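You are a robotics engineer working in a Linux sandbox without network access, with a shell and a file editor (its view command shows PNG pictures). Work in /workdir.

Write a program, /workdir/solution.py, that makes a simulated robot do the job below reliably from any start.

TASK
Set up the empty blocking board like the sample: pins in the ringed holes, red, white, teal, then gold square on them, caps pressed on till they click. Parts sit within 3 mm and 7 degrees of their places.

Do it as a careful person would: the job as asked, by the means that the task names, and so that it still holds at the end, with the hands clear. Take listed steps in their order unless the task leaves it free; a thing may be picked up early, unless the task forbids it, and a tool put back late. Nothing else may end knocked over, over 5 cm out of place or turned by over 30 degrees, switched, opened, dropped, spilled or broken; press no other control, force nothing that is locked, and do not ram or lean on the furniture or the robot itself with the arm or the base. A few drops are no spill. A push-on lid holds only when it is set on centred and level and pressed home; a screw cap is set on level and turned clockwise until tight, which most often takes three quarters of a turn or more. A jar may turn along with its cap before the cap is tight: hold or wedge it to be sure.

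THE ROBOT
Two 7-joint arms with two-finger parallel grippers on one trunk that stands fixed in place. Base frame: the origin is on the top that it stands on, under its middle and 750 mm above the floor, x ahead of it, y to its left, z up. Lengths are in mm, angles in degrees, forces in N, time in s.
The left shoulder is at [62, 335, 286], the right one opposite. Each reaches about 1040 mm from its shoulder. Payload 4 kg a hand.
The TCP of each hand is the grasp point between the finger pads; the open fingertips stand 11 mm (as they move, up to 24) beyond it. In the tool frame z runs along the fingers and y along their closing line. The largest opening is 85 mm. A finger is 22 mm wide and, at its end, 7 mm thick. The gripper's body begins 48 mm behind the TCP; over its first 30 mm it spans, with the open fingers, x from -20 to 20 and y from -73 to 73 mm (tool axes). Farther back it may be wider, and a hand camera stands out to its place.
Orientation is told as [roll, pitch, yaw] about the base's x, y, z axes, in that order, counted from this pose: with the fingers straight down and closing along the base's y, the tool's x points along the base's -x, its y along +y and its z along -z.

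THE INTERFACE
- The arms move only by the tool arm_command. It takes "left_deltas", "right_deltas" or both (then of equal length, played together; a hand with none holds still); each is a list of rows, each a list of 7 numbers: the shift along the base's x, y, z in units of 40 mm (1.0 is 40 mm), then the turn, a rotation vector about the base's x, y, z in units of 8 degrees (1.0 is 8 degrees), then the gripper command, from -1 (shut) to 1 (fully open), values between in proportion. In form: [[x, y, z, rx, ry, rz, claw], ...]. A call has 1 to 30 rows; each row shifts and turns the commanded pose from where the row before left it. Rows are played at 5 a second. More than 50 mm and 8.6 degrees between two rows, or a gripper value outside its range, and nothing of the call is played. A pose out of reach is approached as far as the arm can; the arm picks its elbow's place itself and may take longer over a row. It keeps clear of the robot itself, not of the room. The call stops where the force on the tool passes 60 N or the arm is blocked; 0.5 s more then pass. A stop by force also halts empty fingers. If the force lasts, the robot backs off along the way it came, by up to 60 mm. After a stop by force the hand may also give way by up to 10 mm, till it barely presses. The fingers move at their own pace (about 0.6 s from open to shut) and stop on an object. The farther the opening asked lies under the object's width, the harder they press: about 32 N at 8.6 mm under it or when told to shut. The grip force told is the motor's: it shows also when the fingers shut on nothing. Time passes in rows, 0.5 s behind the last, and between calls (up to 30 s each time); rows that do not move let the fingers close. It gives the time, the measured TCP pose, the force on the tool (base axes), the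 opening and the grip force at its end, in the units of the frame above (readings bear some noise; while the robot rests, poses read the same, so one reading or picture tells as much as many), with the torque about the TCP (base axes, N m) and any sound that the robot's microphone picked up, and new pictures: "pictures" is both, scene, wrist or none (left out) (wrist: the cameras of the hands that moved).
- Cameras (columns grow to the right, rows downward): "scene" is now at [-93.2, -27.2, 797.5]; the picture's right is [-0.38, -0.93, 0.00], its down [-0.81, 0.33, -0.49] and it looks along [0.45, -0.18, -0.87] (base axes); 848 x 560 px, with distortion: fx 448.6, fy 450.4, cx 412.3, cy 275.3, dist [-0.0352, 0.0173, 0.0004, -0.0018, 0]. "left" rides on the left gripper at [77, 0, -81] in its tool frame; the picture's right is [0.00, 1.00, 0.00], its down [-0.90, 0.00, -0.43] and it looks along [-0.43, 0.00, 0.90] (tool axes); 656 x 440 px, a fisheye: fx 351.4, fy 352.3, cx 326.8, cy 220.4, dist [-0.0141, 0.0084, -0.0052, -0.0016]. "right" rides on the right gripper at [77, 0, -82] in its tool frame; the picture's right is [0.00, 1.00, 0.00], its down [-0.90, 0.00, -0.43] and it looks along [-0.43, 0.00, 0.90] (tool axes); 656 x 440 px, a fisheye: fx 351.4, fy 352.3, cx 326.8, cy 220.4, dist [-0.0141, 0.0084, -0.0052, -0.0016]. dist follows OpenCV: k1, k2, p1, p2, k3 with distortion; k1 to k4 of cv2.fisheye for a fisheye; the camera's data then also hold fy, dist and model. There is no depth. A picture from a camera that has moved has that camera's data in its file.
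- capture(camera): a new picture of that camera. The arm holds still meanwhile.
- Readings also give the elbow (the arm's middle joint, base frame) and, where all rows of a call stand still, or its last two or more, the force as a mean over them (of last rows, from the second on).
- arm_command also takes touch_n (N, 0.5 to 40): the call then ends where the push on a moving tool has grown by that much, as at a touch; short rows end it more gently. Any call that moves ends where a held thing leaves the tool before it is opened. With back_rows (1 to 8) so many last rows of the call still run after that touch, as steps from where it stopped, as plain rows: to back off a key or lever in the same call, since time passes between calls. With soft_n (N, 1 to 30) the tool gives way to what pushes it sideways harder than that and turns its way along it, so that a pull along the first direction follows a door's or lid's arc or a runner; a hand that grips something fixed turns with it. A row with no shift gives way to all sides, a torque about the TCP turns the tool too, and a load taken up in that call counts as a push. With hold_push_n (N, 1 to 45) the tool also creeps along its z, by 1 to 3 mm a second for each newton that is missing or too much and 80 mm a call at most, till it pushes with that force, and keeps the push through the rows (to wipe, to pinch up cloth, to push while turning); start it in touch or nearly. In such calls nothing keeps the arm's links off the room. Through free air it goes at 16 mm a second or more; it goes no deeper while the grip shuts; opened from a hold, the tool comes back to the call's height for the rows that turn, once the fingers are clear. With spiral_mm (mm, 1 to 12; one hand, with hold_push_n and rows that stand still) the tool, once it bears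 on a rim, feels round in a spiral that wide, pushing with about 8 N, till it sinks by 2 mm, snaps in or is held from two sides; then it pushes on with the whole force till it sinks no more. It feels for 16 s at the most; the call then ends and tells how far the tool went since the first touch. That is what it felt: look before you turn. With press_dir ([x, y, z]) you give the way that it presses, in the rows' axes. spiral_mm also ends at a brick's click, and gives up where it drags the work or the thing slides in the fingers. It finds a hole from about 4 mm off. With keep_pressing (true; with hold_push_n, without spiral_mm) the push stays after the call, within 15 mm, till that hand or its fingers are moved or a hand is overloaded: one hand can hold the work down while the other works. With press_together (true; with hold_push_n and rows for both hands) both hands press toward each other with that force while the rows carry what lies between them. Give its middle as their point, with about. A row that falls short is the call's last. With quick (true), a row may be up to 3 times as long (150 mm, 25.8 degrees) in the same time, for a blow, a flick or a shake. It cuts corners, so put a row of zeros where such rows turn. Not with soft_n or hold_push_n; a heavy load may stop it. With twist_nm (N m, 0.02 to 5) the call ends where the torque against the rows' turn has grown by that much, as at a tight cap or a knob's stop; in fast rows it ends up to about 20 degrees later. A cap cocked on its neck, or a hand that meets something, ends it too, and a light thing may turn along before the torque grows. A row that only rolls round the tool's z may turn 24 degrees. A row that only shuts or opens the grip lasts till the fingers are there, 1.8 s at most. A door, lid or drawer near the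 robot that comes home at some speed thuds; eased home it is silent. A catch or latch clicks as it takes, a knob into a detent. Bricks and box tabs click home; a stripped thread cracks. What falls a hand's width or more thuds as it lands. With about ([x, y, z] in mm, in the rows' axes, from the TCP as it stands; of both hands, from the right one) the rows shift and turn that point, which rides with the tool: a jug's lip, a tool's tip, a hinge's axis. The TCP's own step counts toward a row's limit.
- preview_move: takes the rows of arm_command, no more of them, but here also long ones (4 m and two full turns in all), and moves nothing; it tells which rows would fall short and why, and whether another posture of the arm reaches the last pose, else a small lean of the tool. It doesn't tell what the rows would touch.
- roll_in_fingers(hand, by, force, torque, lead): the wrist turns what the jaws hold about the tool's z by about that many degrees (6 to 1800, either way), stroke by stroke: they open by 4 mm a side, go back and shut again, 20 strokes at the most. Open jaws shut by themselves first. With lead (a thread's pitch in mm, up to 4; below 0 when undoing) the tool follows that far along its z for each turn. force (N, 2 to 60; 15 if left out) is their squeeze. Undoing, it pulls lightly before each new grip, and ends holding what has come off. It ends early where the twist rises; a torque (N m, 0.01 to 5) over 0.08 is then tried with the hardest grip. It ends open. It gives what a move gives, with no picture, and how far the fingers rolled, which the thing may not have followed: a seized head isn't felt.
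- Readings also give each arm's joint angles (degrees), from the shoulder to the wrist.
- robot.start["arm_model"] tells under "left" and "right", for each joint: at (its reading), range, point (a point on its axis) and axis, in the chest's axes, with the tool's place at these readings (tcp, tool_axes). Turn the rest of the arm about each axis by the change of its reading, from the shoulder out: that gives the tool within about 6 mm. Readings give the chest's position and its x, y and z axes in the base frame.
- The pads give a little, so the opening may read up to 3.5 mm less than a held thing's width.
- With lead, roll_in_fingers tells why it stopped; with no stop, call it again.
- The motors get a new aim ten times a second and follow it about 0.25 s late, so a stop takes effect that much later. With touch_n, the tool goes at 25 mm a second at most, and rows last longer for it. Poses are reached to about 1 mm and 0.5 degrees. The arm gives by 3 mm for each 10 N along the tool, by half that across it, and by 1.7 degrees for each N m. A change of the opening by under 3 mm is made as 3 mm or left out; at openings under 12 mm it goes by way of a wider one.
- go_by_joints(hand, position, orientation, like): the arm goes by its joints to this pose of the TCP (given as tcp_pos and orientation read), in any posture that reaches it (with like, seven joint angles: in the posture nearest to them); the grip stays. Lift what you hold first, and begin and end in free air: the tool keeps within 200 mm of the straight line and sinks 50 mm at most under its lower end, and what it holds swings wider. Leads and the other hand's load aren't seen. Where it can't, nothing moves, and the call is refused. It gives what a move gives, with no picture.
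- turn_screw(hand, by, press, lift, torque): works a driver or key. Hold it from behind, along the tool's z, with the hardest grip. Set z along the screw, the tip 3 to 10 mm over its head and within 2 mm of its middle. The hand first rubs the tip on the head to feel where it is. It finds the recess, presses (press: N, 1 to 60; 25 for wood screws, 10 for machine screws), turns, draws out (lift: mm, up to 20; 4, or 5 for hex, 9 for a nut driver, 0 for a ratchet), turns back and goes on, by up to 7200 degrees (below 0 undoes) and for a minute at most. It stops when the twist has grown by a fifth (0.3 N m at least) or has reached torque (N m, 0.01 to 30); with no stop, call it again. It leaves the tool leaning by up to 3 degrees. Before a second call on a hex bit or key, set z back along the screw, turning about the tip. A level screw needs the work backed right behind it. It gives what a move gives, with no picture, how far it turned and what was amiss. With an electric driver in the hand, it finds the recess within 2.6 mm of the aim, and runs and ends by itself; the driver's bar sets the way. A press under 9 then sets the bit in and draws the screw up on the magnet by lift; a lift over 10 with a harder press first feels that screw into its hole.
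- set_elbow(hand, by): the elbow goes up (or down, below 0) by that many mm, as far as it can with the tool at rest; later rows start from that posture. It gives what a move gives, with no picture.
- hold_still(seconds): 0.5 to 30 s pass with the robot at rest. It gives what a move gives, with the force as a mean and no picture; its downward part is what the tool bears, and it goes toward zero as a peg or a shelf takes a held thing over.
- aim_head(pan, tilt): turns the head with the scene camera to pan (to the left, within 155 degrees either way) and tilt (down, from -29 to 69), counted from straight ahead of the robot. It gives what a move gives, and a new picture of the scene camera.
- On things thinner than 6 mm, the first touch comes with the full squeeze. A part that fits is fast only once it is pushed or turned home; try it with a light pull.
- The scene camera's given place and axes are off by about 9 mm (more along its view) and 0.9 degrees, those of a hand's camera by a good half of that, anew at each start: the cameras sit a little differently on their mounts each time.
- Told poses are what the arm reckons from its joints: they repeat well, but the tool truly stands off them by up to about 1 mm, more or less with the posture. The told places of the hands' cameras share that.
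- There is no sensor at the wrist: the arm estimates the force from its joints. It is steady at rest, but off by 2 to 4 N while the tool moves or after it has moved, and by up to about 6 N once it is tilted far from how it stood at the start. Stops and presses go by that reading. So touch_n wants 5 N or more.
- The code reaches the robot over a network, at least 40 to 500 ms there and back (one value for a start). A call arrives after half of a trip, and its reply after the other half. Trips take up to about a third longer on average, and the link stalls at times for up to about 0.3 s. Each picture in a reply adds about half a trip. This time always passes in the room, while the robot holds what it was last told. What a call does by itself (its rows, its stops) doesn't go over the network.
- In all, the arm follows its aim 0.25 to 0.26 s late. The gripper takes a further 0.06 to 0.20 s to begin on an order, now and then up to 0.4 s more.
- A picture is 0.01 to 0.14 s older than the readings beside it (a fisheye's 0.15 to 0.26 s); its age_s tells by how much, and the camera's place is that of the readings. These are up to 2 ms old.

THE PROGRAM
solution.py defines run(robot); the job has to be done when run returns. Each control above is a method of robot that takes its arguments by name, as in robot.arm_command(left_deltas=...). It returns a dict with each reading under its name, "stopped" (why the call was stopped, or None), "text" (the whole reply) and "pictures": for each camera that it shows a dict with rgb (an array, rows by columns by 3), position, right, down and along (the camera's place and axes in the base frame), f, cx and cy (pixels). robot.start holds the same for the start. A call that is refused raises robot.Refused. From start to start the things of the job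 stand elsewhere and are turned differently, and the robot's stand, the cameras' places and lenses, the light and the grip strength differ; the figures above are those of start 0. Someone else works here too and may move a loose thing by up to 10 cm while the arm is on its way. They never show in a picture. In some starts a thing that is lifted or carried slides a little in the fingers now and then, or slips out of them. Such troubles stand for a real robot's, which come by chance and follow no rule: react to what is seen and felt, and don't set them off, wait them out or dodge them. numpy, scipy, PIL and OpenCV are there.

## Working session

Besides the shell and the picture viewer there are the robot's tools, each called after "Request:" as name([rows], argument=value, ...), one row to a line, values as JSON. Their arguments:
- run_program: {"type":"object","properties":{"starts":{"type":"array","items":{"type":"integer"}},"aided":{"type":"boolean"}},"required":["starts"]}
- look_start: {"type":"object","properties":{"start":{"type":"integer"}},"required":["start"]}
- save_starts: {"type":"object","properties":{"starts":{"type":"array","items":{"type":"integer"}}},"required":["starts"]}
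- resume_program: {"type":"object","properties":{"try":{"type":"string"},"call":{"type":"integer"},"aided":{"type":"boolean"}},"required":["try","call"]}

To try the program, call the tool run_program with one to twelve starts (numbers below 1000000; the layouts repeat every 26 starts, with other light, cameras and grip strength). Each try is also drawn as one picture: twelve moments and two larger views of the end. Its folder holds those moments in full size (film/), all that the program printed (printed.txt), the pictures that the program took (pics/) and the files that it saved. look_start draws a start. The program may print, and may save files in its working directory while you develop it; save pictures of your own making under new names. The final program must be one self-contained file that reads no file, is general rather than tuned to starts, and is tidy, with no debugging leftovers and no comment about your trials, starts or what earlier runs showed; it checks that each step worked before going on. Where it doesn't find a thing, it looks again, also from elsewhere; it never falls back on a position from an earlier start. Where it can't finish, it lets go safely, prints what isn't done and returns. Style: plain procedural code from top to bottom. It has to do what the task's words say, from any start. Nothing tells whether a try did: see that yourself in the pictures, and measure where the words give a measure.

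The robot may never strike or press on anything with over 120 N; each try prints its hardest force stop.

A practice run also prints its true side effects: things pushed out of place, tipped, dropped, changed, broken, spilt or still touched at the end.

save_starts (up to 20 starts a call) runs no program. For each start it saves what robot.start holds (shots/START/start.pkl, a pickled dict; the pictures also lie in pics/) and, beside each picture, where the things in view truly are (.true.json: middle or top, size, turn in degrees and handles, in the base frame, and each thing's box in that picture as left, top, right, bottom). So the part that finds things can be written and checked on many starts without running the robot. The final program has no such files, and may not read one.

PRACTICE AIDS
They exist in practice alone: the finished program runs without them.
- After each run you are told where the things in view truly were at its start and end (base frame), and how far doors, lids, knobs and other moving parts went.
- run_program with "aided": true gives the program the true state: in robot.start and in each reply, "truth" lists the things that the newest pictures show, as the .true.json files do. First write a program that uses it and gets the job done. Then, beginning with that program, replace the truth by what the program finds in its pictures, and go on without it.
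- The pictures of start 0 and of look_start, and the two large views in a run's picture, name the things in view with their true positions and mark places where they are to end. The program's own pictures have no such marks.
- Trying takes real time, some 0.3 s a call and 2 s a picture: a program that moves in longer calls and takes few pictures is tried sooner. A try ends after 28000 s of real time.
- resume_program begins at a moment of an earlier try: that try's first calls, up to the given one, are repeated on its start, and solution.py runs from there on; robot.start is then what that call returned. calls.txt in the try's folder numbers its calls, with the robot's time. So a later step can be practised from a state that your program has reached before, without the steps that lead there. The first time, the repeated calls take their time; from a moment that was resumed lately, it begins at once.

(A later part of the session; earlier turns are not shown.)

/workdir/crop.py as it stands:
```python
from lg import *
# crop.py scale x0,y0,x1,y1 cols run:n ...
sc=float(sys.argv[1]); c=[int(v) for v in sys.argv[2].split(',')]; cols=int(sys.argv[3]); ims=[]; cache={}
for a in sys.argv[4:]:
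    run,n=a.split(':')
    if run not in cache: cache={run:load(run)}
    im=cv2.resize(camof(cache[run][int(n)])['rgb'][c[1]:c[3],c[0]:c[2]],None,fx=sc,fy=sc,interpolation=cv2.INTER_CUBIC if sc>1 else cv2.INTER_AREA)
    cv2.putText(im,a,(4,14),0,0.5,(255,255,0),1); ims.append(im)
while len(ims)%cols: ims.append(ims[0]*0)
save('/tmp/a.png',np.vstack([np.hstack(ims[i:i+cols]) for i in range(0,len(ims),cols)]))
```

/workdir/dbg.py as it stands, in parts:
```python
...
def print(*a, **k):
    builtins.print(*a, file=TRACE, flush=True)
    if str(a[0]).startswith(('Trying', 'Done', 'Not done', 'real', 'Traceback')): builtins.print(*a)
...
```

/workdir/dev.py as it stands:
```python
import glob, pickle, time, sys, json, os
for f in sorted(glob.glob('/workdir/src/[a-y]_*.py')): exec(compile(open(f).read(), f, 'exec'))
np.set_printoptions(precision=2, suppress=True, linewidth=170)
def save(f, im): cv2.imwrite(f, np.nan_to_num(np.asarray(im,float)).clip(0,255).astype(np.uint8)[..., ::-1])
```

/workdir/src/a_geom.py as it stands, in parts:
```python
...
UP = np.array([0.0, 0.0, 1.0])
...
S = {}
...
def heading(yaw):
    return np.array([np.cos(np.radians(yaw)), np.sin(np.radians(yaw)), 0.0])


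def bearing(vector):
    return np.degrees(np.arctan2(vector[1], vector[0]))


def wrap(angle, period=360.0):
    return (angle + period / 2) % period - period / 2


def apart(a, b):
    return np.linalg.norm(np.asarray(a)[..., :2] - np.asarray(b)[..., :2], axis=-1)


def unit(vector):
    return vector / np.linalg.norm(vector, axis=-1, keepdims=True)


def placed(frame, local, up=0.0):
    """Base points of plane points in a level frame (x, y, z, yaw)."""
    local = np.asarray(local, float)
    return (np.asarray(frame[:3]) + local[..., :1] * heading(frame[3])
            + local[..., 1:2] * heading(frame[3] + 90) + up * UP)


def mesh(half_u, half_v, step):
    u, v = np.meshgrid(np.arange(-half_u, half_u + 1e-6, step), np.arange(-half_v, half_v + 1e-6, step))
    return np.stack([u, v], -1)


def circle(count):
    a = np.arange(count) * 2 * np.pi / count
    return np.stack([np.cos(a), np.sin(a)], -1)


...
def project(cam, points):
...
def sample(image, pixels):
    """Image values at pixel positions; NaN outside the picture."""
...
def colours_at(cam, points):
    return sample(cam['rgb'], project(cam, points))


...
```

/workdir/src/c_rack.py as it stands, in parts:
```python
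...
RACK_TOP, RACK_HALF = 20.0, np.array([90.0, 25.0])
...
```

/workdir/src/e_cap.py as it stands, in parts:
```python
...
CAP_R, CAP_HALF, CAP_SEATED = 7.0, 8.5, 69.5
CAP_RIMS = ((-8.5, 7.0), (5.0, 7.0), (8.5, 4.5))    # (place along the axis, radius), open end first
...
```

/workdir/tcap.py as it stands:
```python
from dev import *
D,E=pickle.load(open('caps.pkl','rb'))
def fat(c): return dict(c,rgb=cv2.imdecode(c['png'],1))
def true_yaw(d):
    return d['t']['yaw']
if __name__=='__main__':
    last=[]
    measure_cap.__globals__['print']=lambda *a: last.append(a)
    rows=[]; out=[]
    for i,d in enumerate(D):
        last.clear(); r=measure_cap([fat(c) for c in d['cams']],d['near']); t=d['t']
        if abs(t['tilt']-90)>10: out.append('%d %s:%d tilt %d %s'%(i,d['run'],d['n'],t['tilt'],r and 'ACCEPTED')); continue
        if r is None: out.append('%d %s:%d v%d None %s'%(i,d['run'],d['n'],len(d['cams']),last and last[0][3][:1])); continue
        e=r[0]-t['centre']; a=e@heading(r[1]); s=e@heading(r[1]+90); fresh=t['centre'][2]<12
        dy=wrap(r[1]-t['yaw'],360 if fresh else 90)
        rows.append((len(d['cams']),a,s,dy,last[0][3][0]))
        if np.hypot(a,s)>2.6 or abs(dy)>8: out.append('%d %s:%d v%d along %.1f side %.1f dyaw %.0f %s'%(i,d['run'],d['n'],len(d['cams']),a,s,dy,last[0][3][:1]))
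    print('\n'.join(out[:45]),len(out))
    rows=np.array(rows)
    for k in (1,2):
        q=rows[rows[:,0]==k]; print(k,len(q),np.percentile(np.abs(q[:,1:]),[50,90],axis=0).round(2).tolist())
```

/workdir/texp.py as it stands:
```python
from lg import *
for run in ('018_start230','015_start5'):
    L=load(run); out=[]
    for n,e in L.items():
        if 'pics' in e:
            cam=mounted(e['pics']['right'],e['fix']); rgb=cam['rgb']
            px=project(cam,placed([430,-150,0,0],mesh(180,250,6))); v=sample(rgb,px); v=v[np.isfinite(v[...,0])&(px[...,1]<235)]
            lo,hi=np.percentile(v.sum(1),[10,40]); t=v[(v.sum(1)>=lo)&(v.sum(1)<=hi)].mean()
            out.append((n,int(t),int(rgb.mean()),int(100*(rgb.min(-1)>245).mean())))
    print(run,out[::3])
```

View /tmp/a.png

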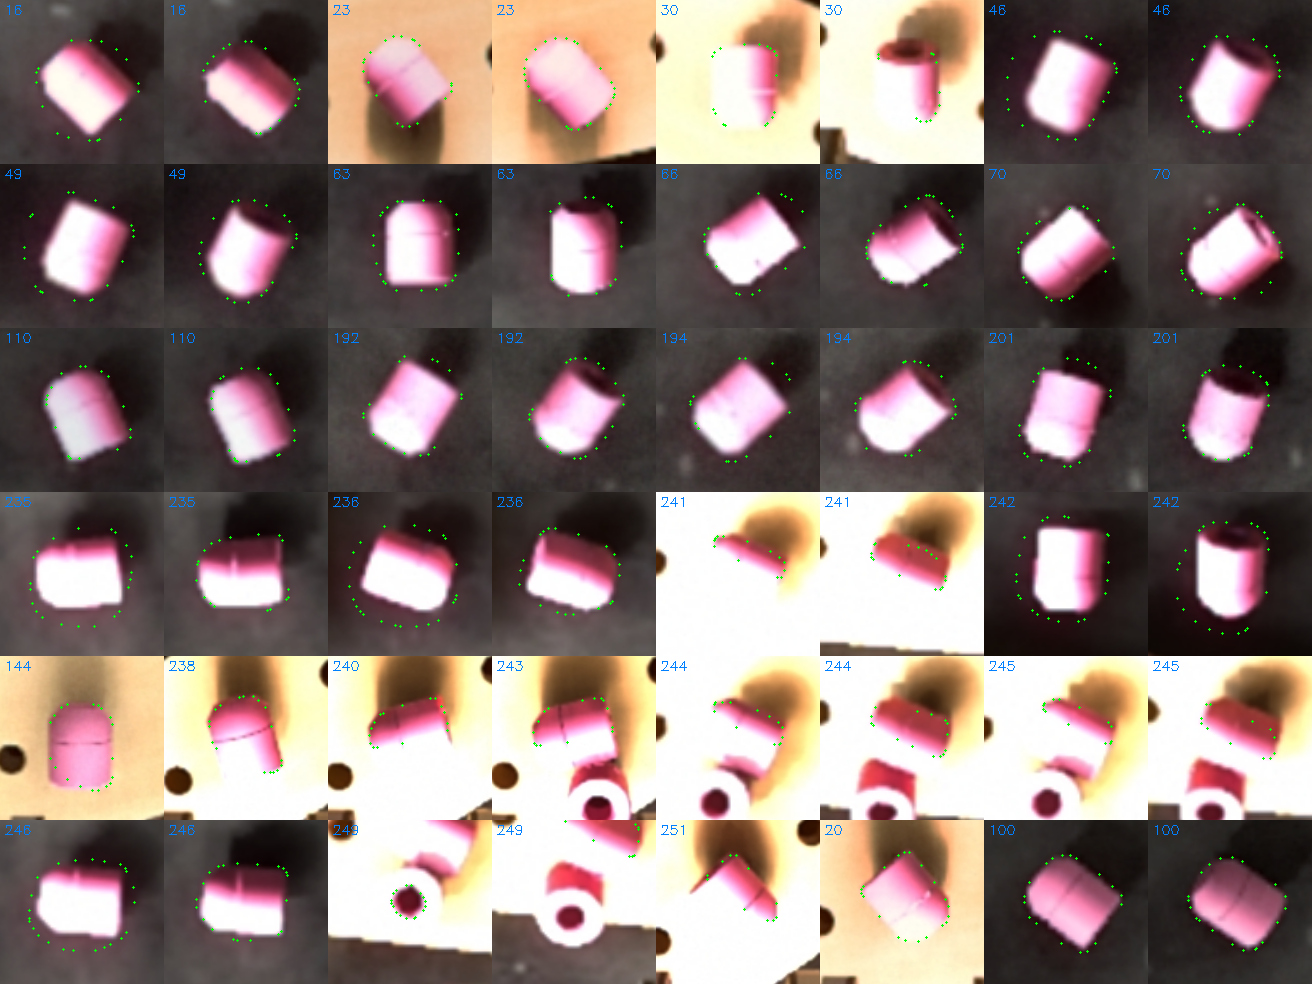

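```bash
cd /workdir; sed -i 's/            lo,hi=np/            if len(v)<50: continue\n            lo,hi=np/' texp.py
python3 texp.py; grep -n capture runs/018_start230/trace.txt | sed -n 38,56p | tr '\n' ' '; python3 crop.py 0.66 0,0,656,440 2 018_start230:247 018_start230:283 018_start230:292  015_start5:320
```

```text
018_start230 [(6, 76, 122, 8), (17, 67, 125, 8), (26, 80, 138, 11), (37, 66, 109, 11), (63, 70, 120, 10), (91, 73, 116, 12), (128, 70, 116, 7), (145, 63, 122, 9), (177, 63, 117, 7), (192, 67, 123, 4), (209, 86, 126, 5), (221, 66, 118, 12), (241, 82, 120, 14), (258, 77, 120, 7), (277, 78, 117, 14), (292, 72, 114, 11), (305, 79, 137, 21), (324, 72, 112, 10), (336, 73, 113, 10), (348, 79, 113, 2), (360, 73, 113, 13), (378, 75, 111, 8), (402, 71, 109, 10), (414, 88, 125, 4), (433, 74, 117, 12), (447, 78, 122, 9), (459, 70, 113, 10), (472, 72, 113, 7), (484, 132, 148, 7), (496, 69, 116, 12), (508, 69, 118, 14), (520, 70, 107, 9), (532, 70, 116, 11), (545, 61, 102, 8), (557, 68, 115, 12), (569, 68, 118, 14), (581, 59, 108, 6), (594, 67, 108, 11), (607, 85, 137, 9), (620, 76, 118, 8), (632, 77, 114, 9), (644, 67, 117, 14), (656, 87, 136, 11), (668, 75, 116, 11), (681, 86, 138, 9), (694, 79, 122, 8), (706, 67, 115, 12), (718, 69, 118, 14), (730, 74, 113, 9), (742, 71, 112, 11), (755, 72, 114, 10), (767, 73, 121, 13), (779, 71, 121, 14), (791, 64, 115, 9)]
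015_start5 [(6, 58, 98, 0), (16, 55, 108, 2), (26, 66, 112, 0), (36, 48, 84, 0), (63, 57, 99, 0), (91, 53, 91, 0), (129, 47, 89, 0), (143, 45, 98, 0), (159, 54, 103, 0), (178, 62, 101, 1), (190, 62, 106, 0), (209, 58, 103, 2), (222, 49, 76, 0), (234, 35, 70, 0), (250, 54, 119, 0), (265, 39, 84, 0), (281, 50, 114, 0), (295, 36, 79, 0), (311, 55, 122, 0), (324, 66, 96, 0), (339, 55, 89, 0), (356, 60, 97, 0), (372, 60, 96, 0), (395, 49, 80, 0), (413, 56, 92, 0), (428, 56, 91, 0), (451, 56, 88, 1), (463, 57, 95, 0), (479, 54, 99, 0), (492, 58, 94, 0), (509, 50, 94, 0), (522, 62, 99, 0), (539, 46, 88, 0), (552, 56, 92, 0), (569, 52, 97, 0), (582, 58, 94, 0), (599, 55, 100, 0), (612, 60, 96, 0), (629, 45, 87, 0)]
201:  #221 capture find_cap/look_at/look 204:  #225 capture find_cap/look_at/look 206:  #229 capture find_cap/look_at/look 211:  #234 capture lay_on_rack/grasp_cap/look 218:  #241 capture lay_on_rack/put_on_rack/look 225:  #247 capture mount_cap/take_cap/look 228:  #251 capture lay_on_rack/grasp_cap/look 235:  #258 capture lay_on_rack/put_on_rack/look 243:  #265 capture mount_cap/take_cap/look 248:  #270 capture lay_on_rack/grasp_cap/look 255:  #277 capture lay_on_rack/put_on_rack/look 262:  #283 capture mount_cap/take_cap/look 267:  #288 capture find_cap/look_at/look 269:  #292 capture find_cap/look_at/look 272:  #296 capture find_cap/look_at/look 274:  #300 capture find_cap/look_at/look 279:  #305 capture lay_on_rack/grasp_cap/look 284:  #311 capture lay_on_rack/put_on_rack/look 292:  #318 capture mount_cap/take_cap/look 
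```

View /tmp/a.png

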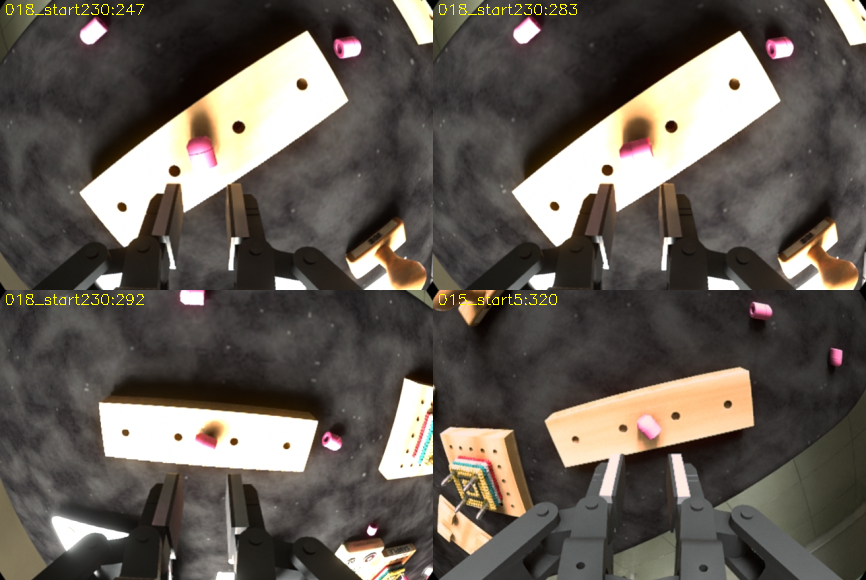

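```bash
cd /workdir; cat > cape.py <<'E'
from tcap import *
def crop(e,half=16,step=0.3):
    cam=fat(e['cam']); m=e['mid']; sc=cam['f']/np.linalg.norm(m-cam['eye']); p=project(cam,m)
    return np.nan_to_num(sample(cam['rgb'],p+mesh(half,half,step)*sc)).astype(np.uint8).copy()
def sheet(ims,cols):
    ims=list(ims)
    while len(ims)%cols: ims.append(ims[0]*0)
    save('/tmp/a.png',np.vstack([np.hstack(ims[i:i+cols]) for i in range(0,len(ims),cols)]))
if __name__=='__main__':
    ims=[]; seen={}
    for held in (False,True):
        for i,e in enumerate(E):
            if e['held']==held:
                k=(e['run'],held); seen[k]=seen.get(k,0)+1
                if seen[k]==1 or seen[k]==3 and not held or '209' in e['run'] or '230' in e['run']:
                    im=crop(e); cv2.putText(im,str(i),(2,10),0,0.4,(0,128,255),1); ims.append(im)
    sheet(ims,12); print(len(ims))
E
python3 cape.py
```

```text
85
```

View /tmp/a.png

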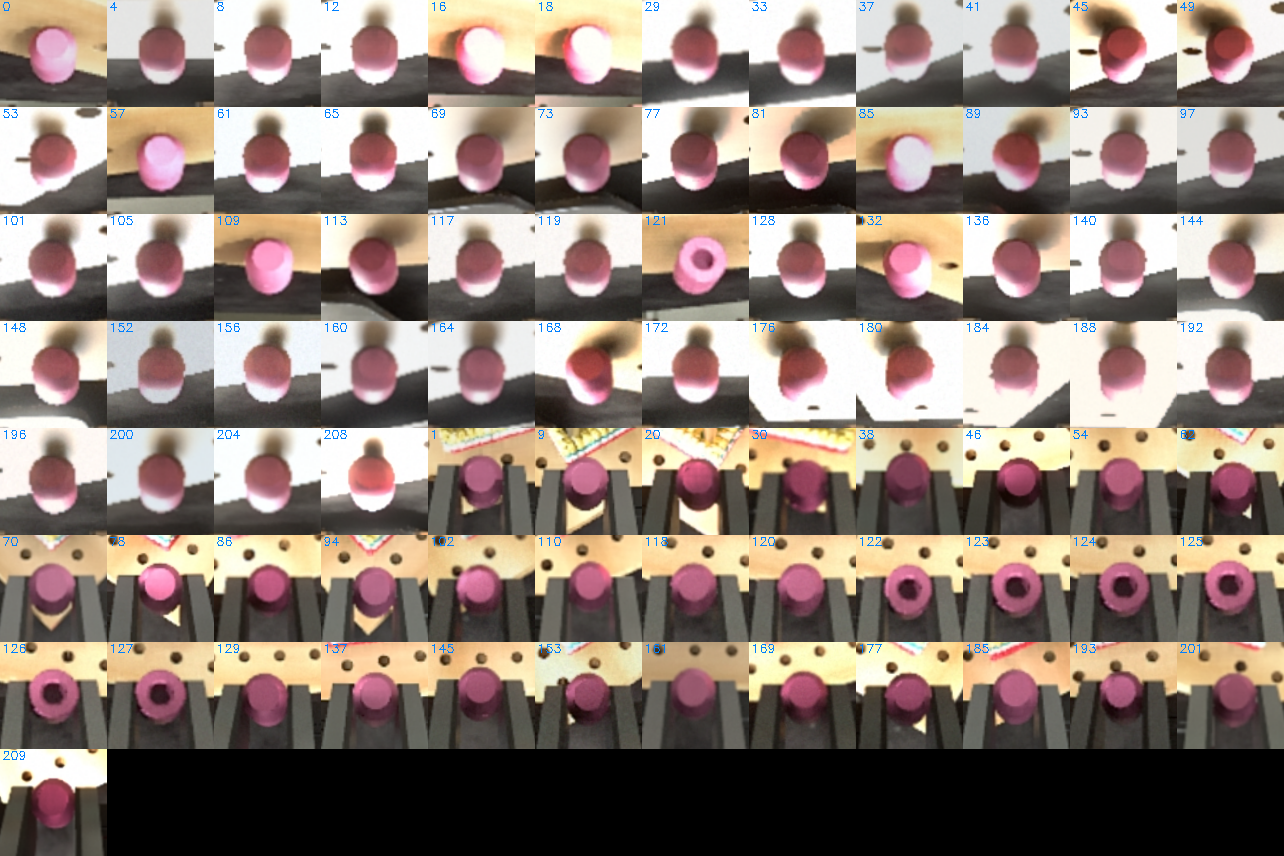

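```bash
cd /workdir; cp -r src old/src_v4; cp src/e_cap.py old/e_cap_v4.py; cat > newcap.py <<'E'
CAP_STEP = 0.25


def cap_evidence(cam, points):
    """From 1 where a picture shows a cap's pink, over about 0 where it is burnt out, to -1 where it shows anything else."""
    r, g, b = np.moveaxis(cv2.GaussianBlur(np.nan_to_num(colours_at(cam, points)), (0, 0), 0.8), -1, 0) + 1
    margin = np.interp(r, [100, 150], [0.5, 0.15]) * g + 10
    pink = np.minimum.reduce([(r - g - margin) / 8, (b - 0.96 * g) / 4, (b - 0.34 * r) / 4])
    glossy = np.minimum((g - 140) / 20, (b / g - 0.98) / 0.08)
    return np.clip(np.maximum(pink, glossy), -1, 1).astype(np.float32)


def cap_silhouette(cam, middle, axis):
    """The patch that a cap hides of the level plane through its middle."""
    side = unit(np.cross(axis, [0.6, 0.0, 0.8]))
    ring = circle(40) @ np.array([side, np.cross(axis, side)])
    lines = np.vstack([middle + along * axis + radius * ring for along, radius in CAP_RIMS]) - cam['eye']
    flat = (cam['eye'] + lines * (middle[2] - cam['eye'][2]) / lines[:, 2:] - middle)[:, :2] / CAP_STEP + 60
    hull = cv2.convexHull(np.round(16 * flat).astype(np.int32))
    return cv2.fillConvexPoly(np.zeros((121, 121), np.uint8), hull, 255, cv2.LINE_AA, 4).astype(np.float32) / 255


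def match_cap(cams, near, axes, reach):
    """The middle and the axis, out of some, with which a cap fits the pictures best; and the share that fits."""
    spots = placed([*near, 0], mesh(reach + 15, reach + 15, CAP_STEP))
    evidence = [cap_evidence(cam, spots) for cam in cams]
    spots = spots[60:-60, 60:-60]
    best = (-np.inf,)
    S['sc'] = []
    for axis in axes:
        shapes = [cap_silhouette(cam, near, axis) for cam in cams]
        score = np.mean([cv2.matchTemplate(seen, shape, cv2.TM_CCORR) for seen, shape in zip(evidence, shapes)], 0)
        score = score * CAP_STEP ** 2 - PRIOR * apart(spots, near) ** 2
        at = np.unravel_index(score.argmax(), score.shape)
        S['sc'].append(score[at])
        if score[at] > best[0]:
            best = score[at], spots[at], axis, score[at] / (np.sum(shapes) / len(cams) * CAP_STEP ** 2)
    return best[1:]
PRIOR=0.03
E
cat > tcap2.py <<'E'
from tcap import *
exec(open('newcap.py').read())
def case(d):
    cams=[fat(c) for c in d['cams']]; near=d['near'].copy()
    z=min((CAP_R,RACK_TOP+CAP_R),key=lambda l:abs(l-near[2])); near[2]=z if abs(z-near[2])<5 else near[2]
    yaws=np.arange(0,360,10.)
    m,a,q=match_cap(cams,near,[heading(y) for y in yaws]+[UP],8); sc=np.array(S['sc'])
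    if a[2]>0.5: return m,None,q,sc[-1]-sc[:-1].max(),0
    y=bearing(a); flip=sc[:-1].max()-sc[:-1][np.abs(wrap(yaws-y))>60].max(); upm=sc[:-1].max()-sc[-1]
    m,a,q=match_cap(cams,m,[heading(v) for v in y+np.arange(-8,8.1,2)],2)
    return m,bearing(a),q,flip,upm
if __name__=='__main__':
    rows=[];out=[]
    for i,d in enumerate(D):
        m,y,q,flip,upm=case(d); t=d['t']; tag='%d %s v%d q%.2f flip %.1f up %.1f'%(i,d['run'][4:],len(d['cams']),q,flip,upm)
        if abs(t['tilt']-90)>10 or y is None: out.append(tag+' tilt %d %s'%(t['tilt'],y)); continue
        e=m-t['centre']; a=e@heading(y); s=e@heading(y+90); fresh=t['centre'][2]<12
        dy=wrap(y-t['yaw'],360 if fresh else 90)
        rows.append((len(d['cams']),a,s,dy,q,flip,upm))
        if np.hypot(a,s)>2.6 or abs(dy)>8 or flip<2: out.append(tag+' along %.1f side %.1f dyaw %.0f'%(a,s,dy))
    print('\n'.join(out[:50]),len(out)); rows=np.array(rows)
    for k in (1,2):
        q=rows[rows[:,0]==k]; print(k,len(q),np.percentile(np.abs(q[:,1:]),[10,50,90],axis=0).round(2).tolist())
E
time python3 tcap2.py
```

```text
27 start5 v2 q0.29 flip 13.4 up 0.0 tilt 90 None
30 start5 v2 q0.37 flip 10.6 up 0.0 tilt 90 None
43 start6 v2 q0.84 flip 2.1 up 54.1 along 2.1 side 0.5 dyaw -179
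45 start6 v1 q0.76 flip 1.4 up 17.1 along -0.4 side -0.8 dyaw -2
46 start6 v2 q0.74 flip 1.3 up 43.0 along 1.1 side 1.2 dyaw 7
48 start6 v1 q0.74 flip 0.7 up 16.1 along -0.9 side -0.9 dyaw -4
49 start6 v2 q0.75 flip 1.8 up 41.5 along 1.0 side 1.2 dyaw 3
53 start6 v2 q0.90 flip 11.9 up 60.3 along -0.5 side -0.6 dyaw -89
54 start6 v1 q0.77 flip 1.7 up 19.3 along -0.2 side -1.1 dyaw -2
59 start101 v2 q0.78 flip 0.4 up 44.5 along -0.0 side -0.3 dyaw -173
66 start103 v2 q0.72 flip 0.8 up 50.9 along -2.3 side 0.6 dyaw -1
69 start103 v1 q0.75 flip 1.3 up 23.1 along -0.8 side 1.1 dyaw -3
71 start103 v1 q0.70 flip 1.3 up 23.1 along -0.7 side 0.9 dyaw -1
110 start114 v2 q0.71 flip 3.5 up 18.6 along 1.0 side 1.4 dyaw 178
111 start114 v2 q0.78 flip 1.6 up 32.6 along 0.7 side 1.6 dyaw 178
113 start114 v1 q0.76 flip 0.6 up 21.1 along -0.9 side -0.5 dyaw 1
132 start117 v2 q0.96 flip 0.7 up 56.2 along 0.4 side -0.8 dyaw 179
152 start210 v2 q0.91 flip 3.7 up 61.5 along 0.9 side -0.0 dyaw -92
172 start222 v2 q0.92 flip 0.8 up 46.4 along 0.3 side 0.3 dyaw -0
180 start223 v2 q0.92 flip 11.4 up 65.9 along -0.2 side -0.6 dyaw -91
186 start224 v2 q0.96 flip 1.6 up 62.4 along 0.9 side -1.8 dyaw -2
190 start224 v2 q0.97 flip 0.2 up 67.7 along 0.4 side -1.1 dyaw -2
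193 start225 v1 q0.71 flip 0.8 up 25.7 along 0.9 side 0.5 dyaw 0
203 start226 v1 q0.68 flip 1.9 up 26.0 along -0.6 side -0.9 dyaw -2
205 start226 v1 q0.79 flip 1.6 up 32.9 along -0.4 side -0.2 dyaw -2
227 start229 v2 q0.93 flip 1.2 up 46.2 along 0.7 side -1.4 dyaw -180
235 start230 v2 q0.64 flip 1.1 up 38.4 along 0.8 side -1.0 dyaw 7
236 start230 v2 q0.68 flip 1.3 up 50.9 along 1.5 side -1.0 dyaw 171
237 start230 v2 q0.56 flip 3.7 up 33.7 along 2.3 side 0.6 dyaw -173
239 start230 v1 q0.55 flip 0.7 up 22.1 along 0.2 side -0.4 dyaw 2
240 start230 v1 q0.58 flip 1.6 up 25.3 along 0.2 side 0.3 dyaw 4
241 start230 v2 q0.47 flip 0.6 up 30.9 along 0.3 side -0.7 dyaw 8
242 start230 v2 q0.67 flip 1.0 up 38.3 along 2.2 side -0.9 dyaw 175
243 start230 v1 q0.71 flip 1.1 up 41.0 along 1.9 side 1.3 dyaw -0
244 start230 v2 q0.56 flip 3.2 up 29.2 along -2.1 side -1.6 dyaw -10
245 start230 v2 q0.53 flip 2.9 up 30.7 along 0.6 side 0.9 dyaw -14
249 start230 v2 q0.47 flip 4.9 up 18.0 tilt 180 -38.000000000000014
250 start230 v2 q0.65 flip 1.1 up 38.8 along 0.0 side -1.2 dyaw 11
251 start230 v1 q0.55 flip 1.7 up 31.4 along 0.5 side -0.7 dyaw -2
252 start230 v2 q0.43 flip 0.9 up 21.2 along 2.5 side 0.2 dyaw 2
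253 start230 v2 q0.58 flip 0.6 up 21.6 along 0.4 side 0.4 dyaw 6
254 start230 v2 q0.53 flip 1.4 up 18.2 tilt 180 124.0
255 start230 v2 q0.41 flip 5.8 up 12.3 along -9.2 side 1.0 dyaw 42
257 start230 v2 q0.56 flip 1.9 up 29.6 tilt 180 117.99999999999999
258 start230 v2 q0.42 flip 1.8 up 21.2 along 2.3 side 0.8 dyaw 2
259 start230 v2 q0.55 flip 2.0 up 20.8 tilt 180 119.99999999999999
260 start230 v2 q0.44 flip 1.6 up 21.8 along -6.7 side -4.3 dyaw -12
261 start230 v2 q0.38 flip 2.0 up 32.4 along 0.2 side -0.3 dyaw 0
262 start230 v2 q0.51 flip 1.5 up 21.0 tilt 180 -38.000000000000014
263 start230 v2 q0.40 flip 1.4 up 20.8 along 2.4 side 0.9 dyaw 2 63
1 123 [[0.17, 0.17, 0.0, 0.64, 1.99, 18.32], [0.57, 0.62, 1.0, 0.81, 5.44, 32.86], [1.22, 1.19, 2.8, 0.86, 13.16, 43.2]]
2 141 [[0.1, 0.14, 0.0, 0.48, 1.33, 22.01], [0.7, 0.57, 2.0, 0.87, 6.19, 49.62], [1.88, 1.56, 18.0, 0.97, 11.92, 66.57]]
real	4m7.221s
user	4m3.899s
sys	0m3.243s
```

```bash
cd /workdir; cat > evv.py <<'E'
from cape import *
exec(open('newcap.py').read())
ims=[]
for a in sys.argv[1:]:
    d=D[int(a)]
    for c in d['cams']:
        cam=fat(c); m=np.array(d['t']['centre'],float); sp=placed([*m,0],mesh(15,15,0.25))
        im=np.nan_to_num(colours_at(cam,sp)).astype(np.uint8).copy(); ev=np.repeat((127+127*cap_evidence(cam,sp))[...,None],3,-1).astype(np.uint8)
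        sh=cap_silhouette(cam,m,heading(d['t']['yaw']))
        ev[(sh>0.2)&(sh<0.8)]=[255,0,0]
        cv2.putText(im,a,(2,10),0,0.4,(0,128,255),1); ims+= [im,ev]
sheet(ims,8)
E
python3 evv.py 43 59 110 111 132 227 236 237 242 190 27 30; python3 -c "
import cv2; a=cv2.imread('/tmp/a.png'); cv2.imwrite('/tmp/a.png',cv2.resize(a,None,fx=1.25,fy=1.25))"
```

```text
(no output)
```

View /tmp/a.png

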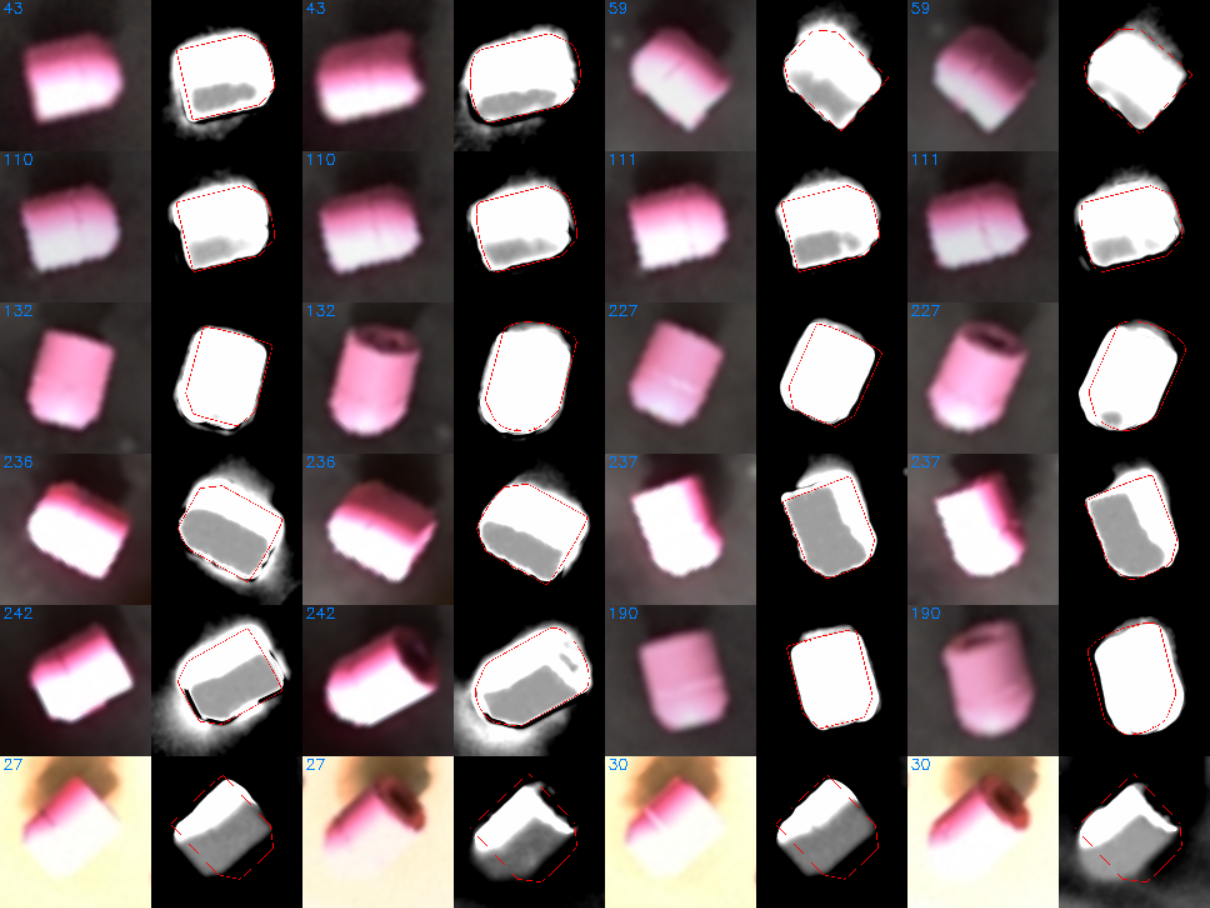

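```bash
cd /workdir; cat > tflip.py <<'E'
from tcap import *
exec(open('newcap.py').read())
F=[d for d in D if d['t']['centre'][2]<12 and abs(d['t']['tilt']-90)<5 and len(d['cams'])==2]
F=[d for d in F if (d['run'][4:],d['n']) not in (('start6',429),('start210',390),('start223',342))]
P=[]
for d in F:
    cams=[fat(c) for c in d['cams']]; m=np.array(d['t']['centre'],float); sp=placed([*m,0],mesh(19,19,0.25))
    P.append([(np.nan_to_num(colours_at(c,sp)),[[cap_silhouette(c,m,heading(d['t']['yaw']+f+k)) for k in (-5,0,5)] for f in (0,180)]) for c in cams])
def mk(rel,sat,win,white=0.98,soft=10):
    def ev(rgb):
        r,g,b=np.moveaxis(cv2.GaussianBlur(rgb,(0,0),0.8),-1,0)+1
        pink=np.minimum.reduce([(r-1.12*g-14)/8,(b-0.96*g)/4,(b-0.3*r)/4,np.maximum(r-rel*ndimage.maximum_filter(r,win),(r-sat*g-10))/soft])
        glossy=np.minimum((g-150)/20,(b/g-white)/0.08)
        return np.clip(np.maximum(pink,glossy),-1,1).astype(np.float32)
    return ev
def test(ev,joint=False):
    mar=[]
    for p in P:
        E_=[ev(rgb) for rgb,_ in p]
        sc=[[[cv2.matchTemplate(e,s,cv2.TM_CCORR)/16 for s in ss] for ss in sh] for e,(_,sh) in zip(E_,p)]
        sc=np.array(sc)
        s=sc.mean(0).max((1,2,3)) if joint else sc.max((3,4)).mean(0).max(1)
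        mar.append(s[0]-s[1])
    mar=np.array(mar); return (mar<0).sum(),(mar<2).sum(),np.percentile(mar,[0,5,50]).round(1).tolist(),[F[i]['run'][9:]+':%d'%F[i]['n'] for i in np.nonzero(mar<0.5)[0]][:6]
if __name__=='__main__':
  print(len(P))
  for rel,sat,win,white in ((0.6,2.2,13,0.98),(0.6,2.2,13,0.92),(0.7,2.2,13,0.92),(0.7,2.8,13,0.92),(0.7,9,9,0.92),(0.75,9,7,0.92),(0.6,9,13,0.92),(0.65,2.5,17,0.92)):
    print(rel,sat,win,white,test(mk(rel,sat,win,white)))
  print(test(mk(0.7,2.2,13,0.92),True))
E
time python3 tflip.py
```

```text
110
0.6 2.2 13 0.98 (np.int64(0), np.int64(0), [3.3, 4.9, 9.8], [])
0.6 2.2 13 0.92 (np.int64(0), np.int64(0), [3.4, 5.2, 9.9], [])
0.7 2.2 13 0.92 (np.int64(0), np.int64(2), [1.8, 3.6, 7.4], [])
0.7 2.8 13 0.92 (np.int64(0), np.int64(3), [1.8, 3.1, 7.1], [])
0.7 9 9 0.92 (np.int64(0), np.int64(0), [2.7, 5.5, 9.6], [])
0.75 9 7 0.92 (np.int64(0), np.int64(0), [2.9, 4.7, 9.0], [])
0.6 9 13 0.92 (np.int64(0), np.int64(0), [3.1, 5.2, 9.9], [])
0.65 2.5 17 0.92 (np.int64(0), np.int64(3), [1.4, 2.5, 6.9], [])
(np.int64(0), np.int64(0), [2.7, 4.8, 9.2], [])
real	2m1.120s
user	2m0.233s
sys	0m0.917s
```

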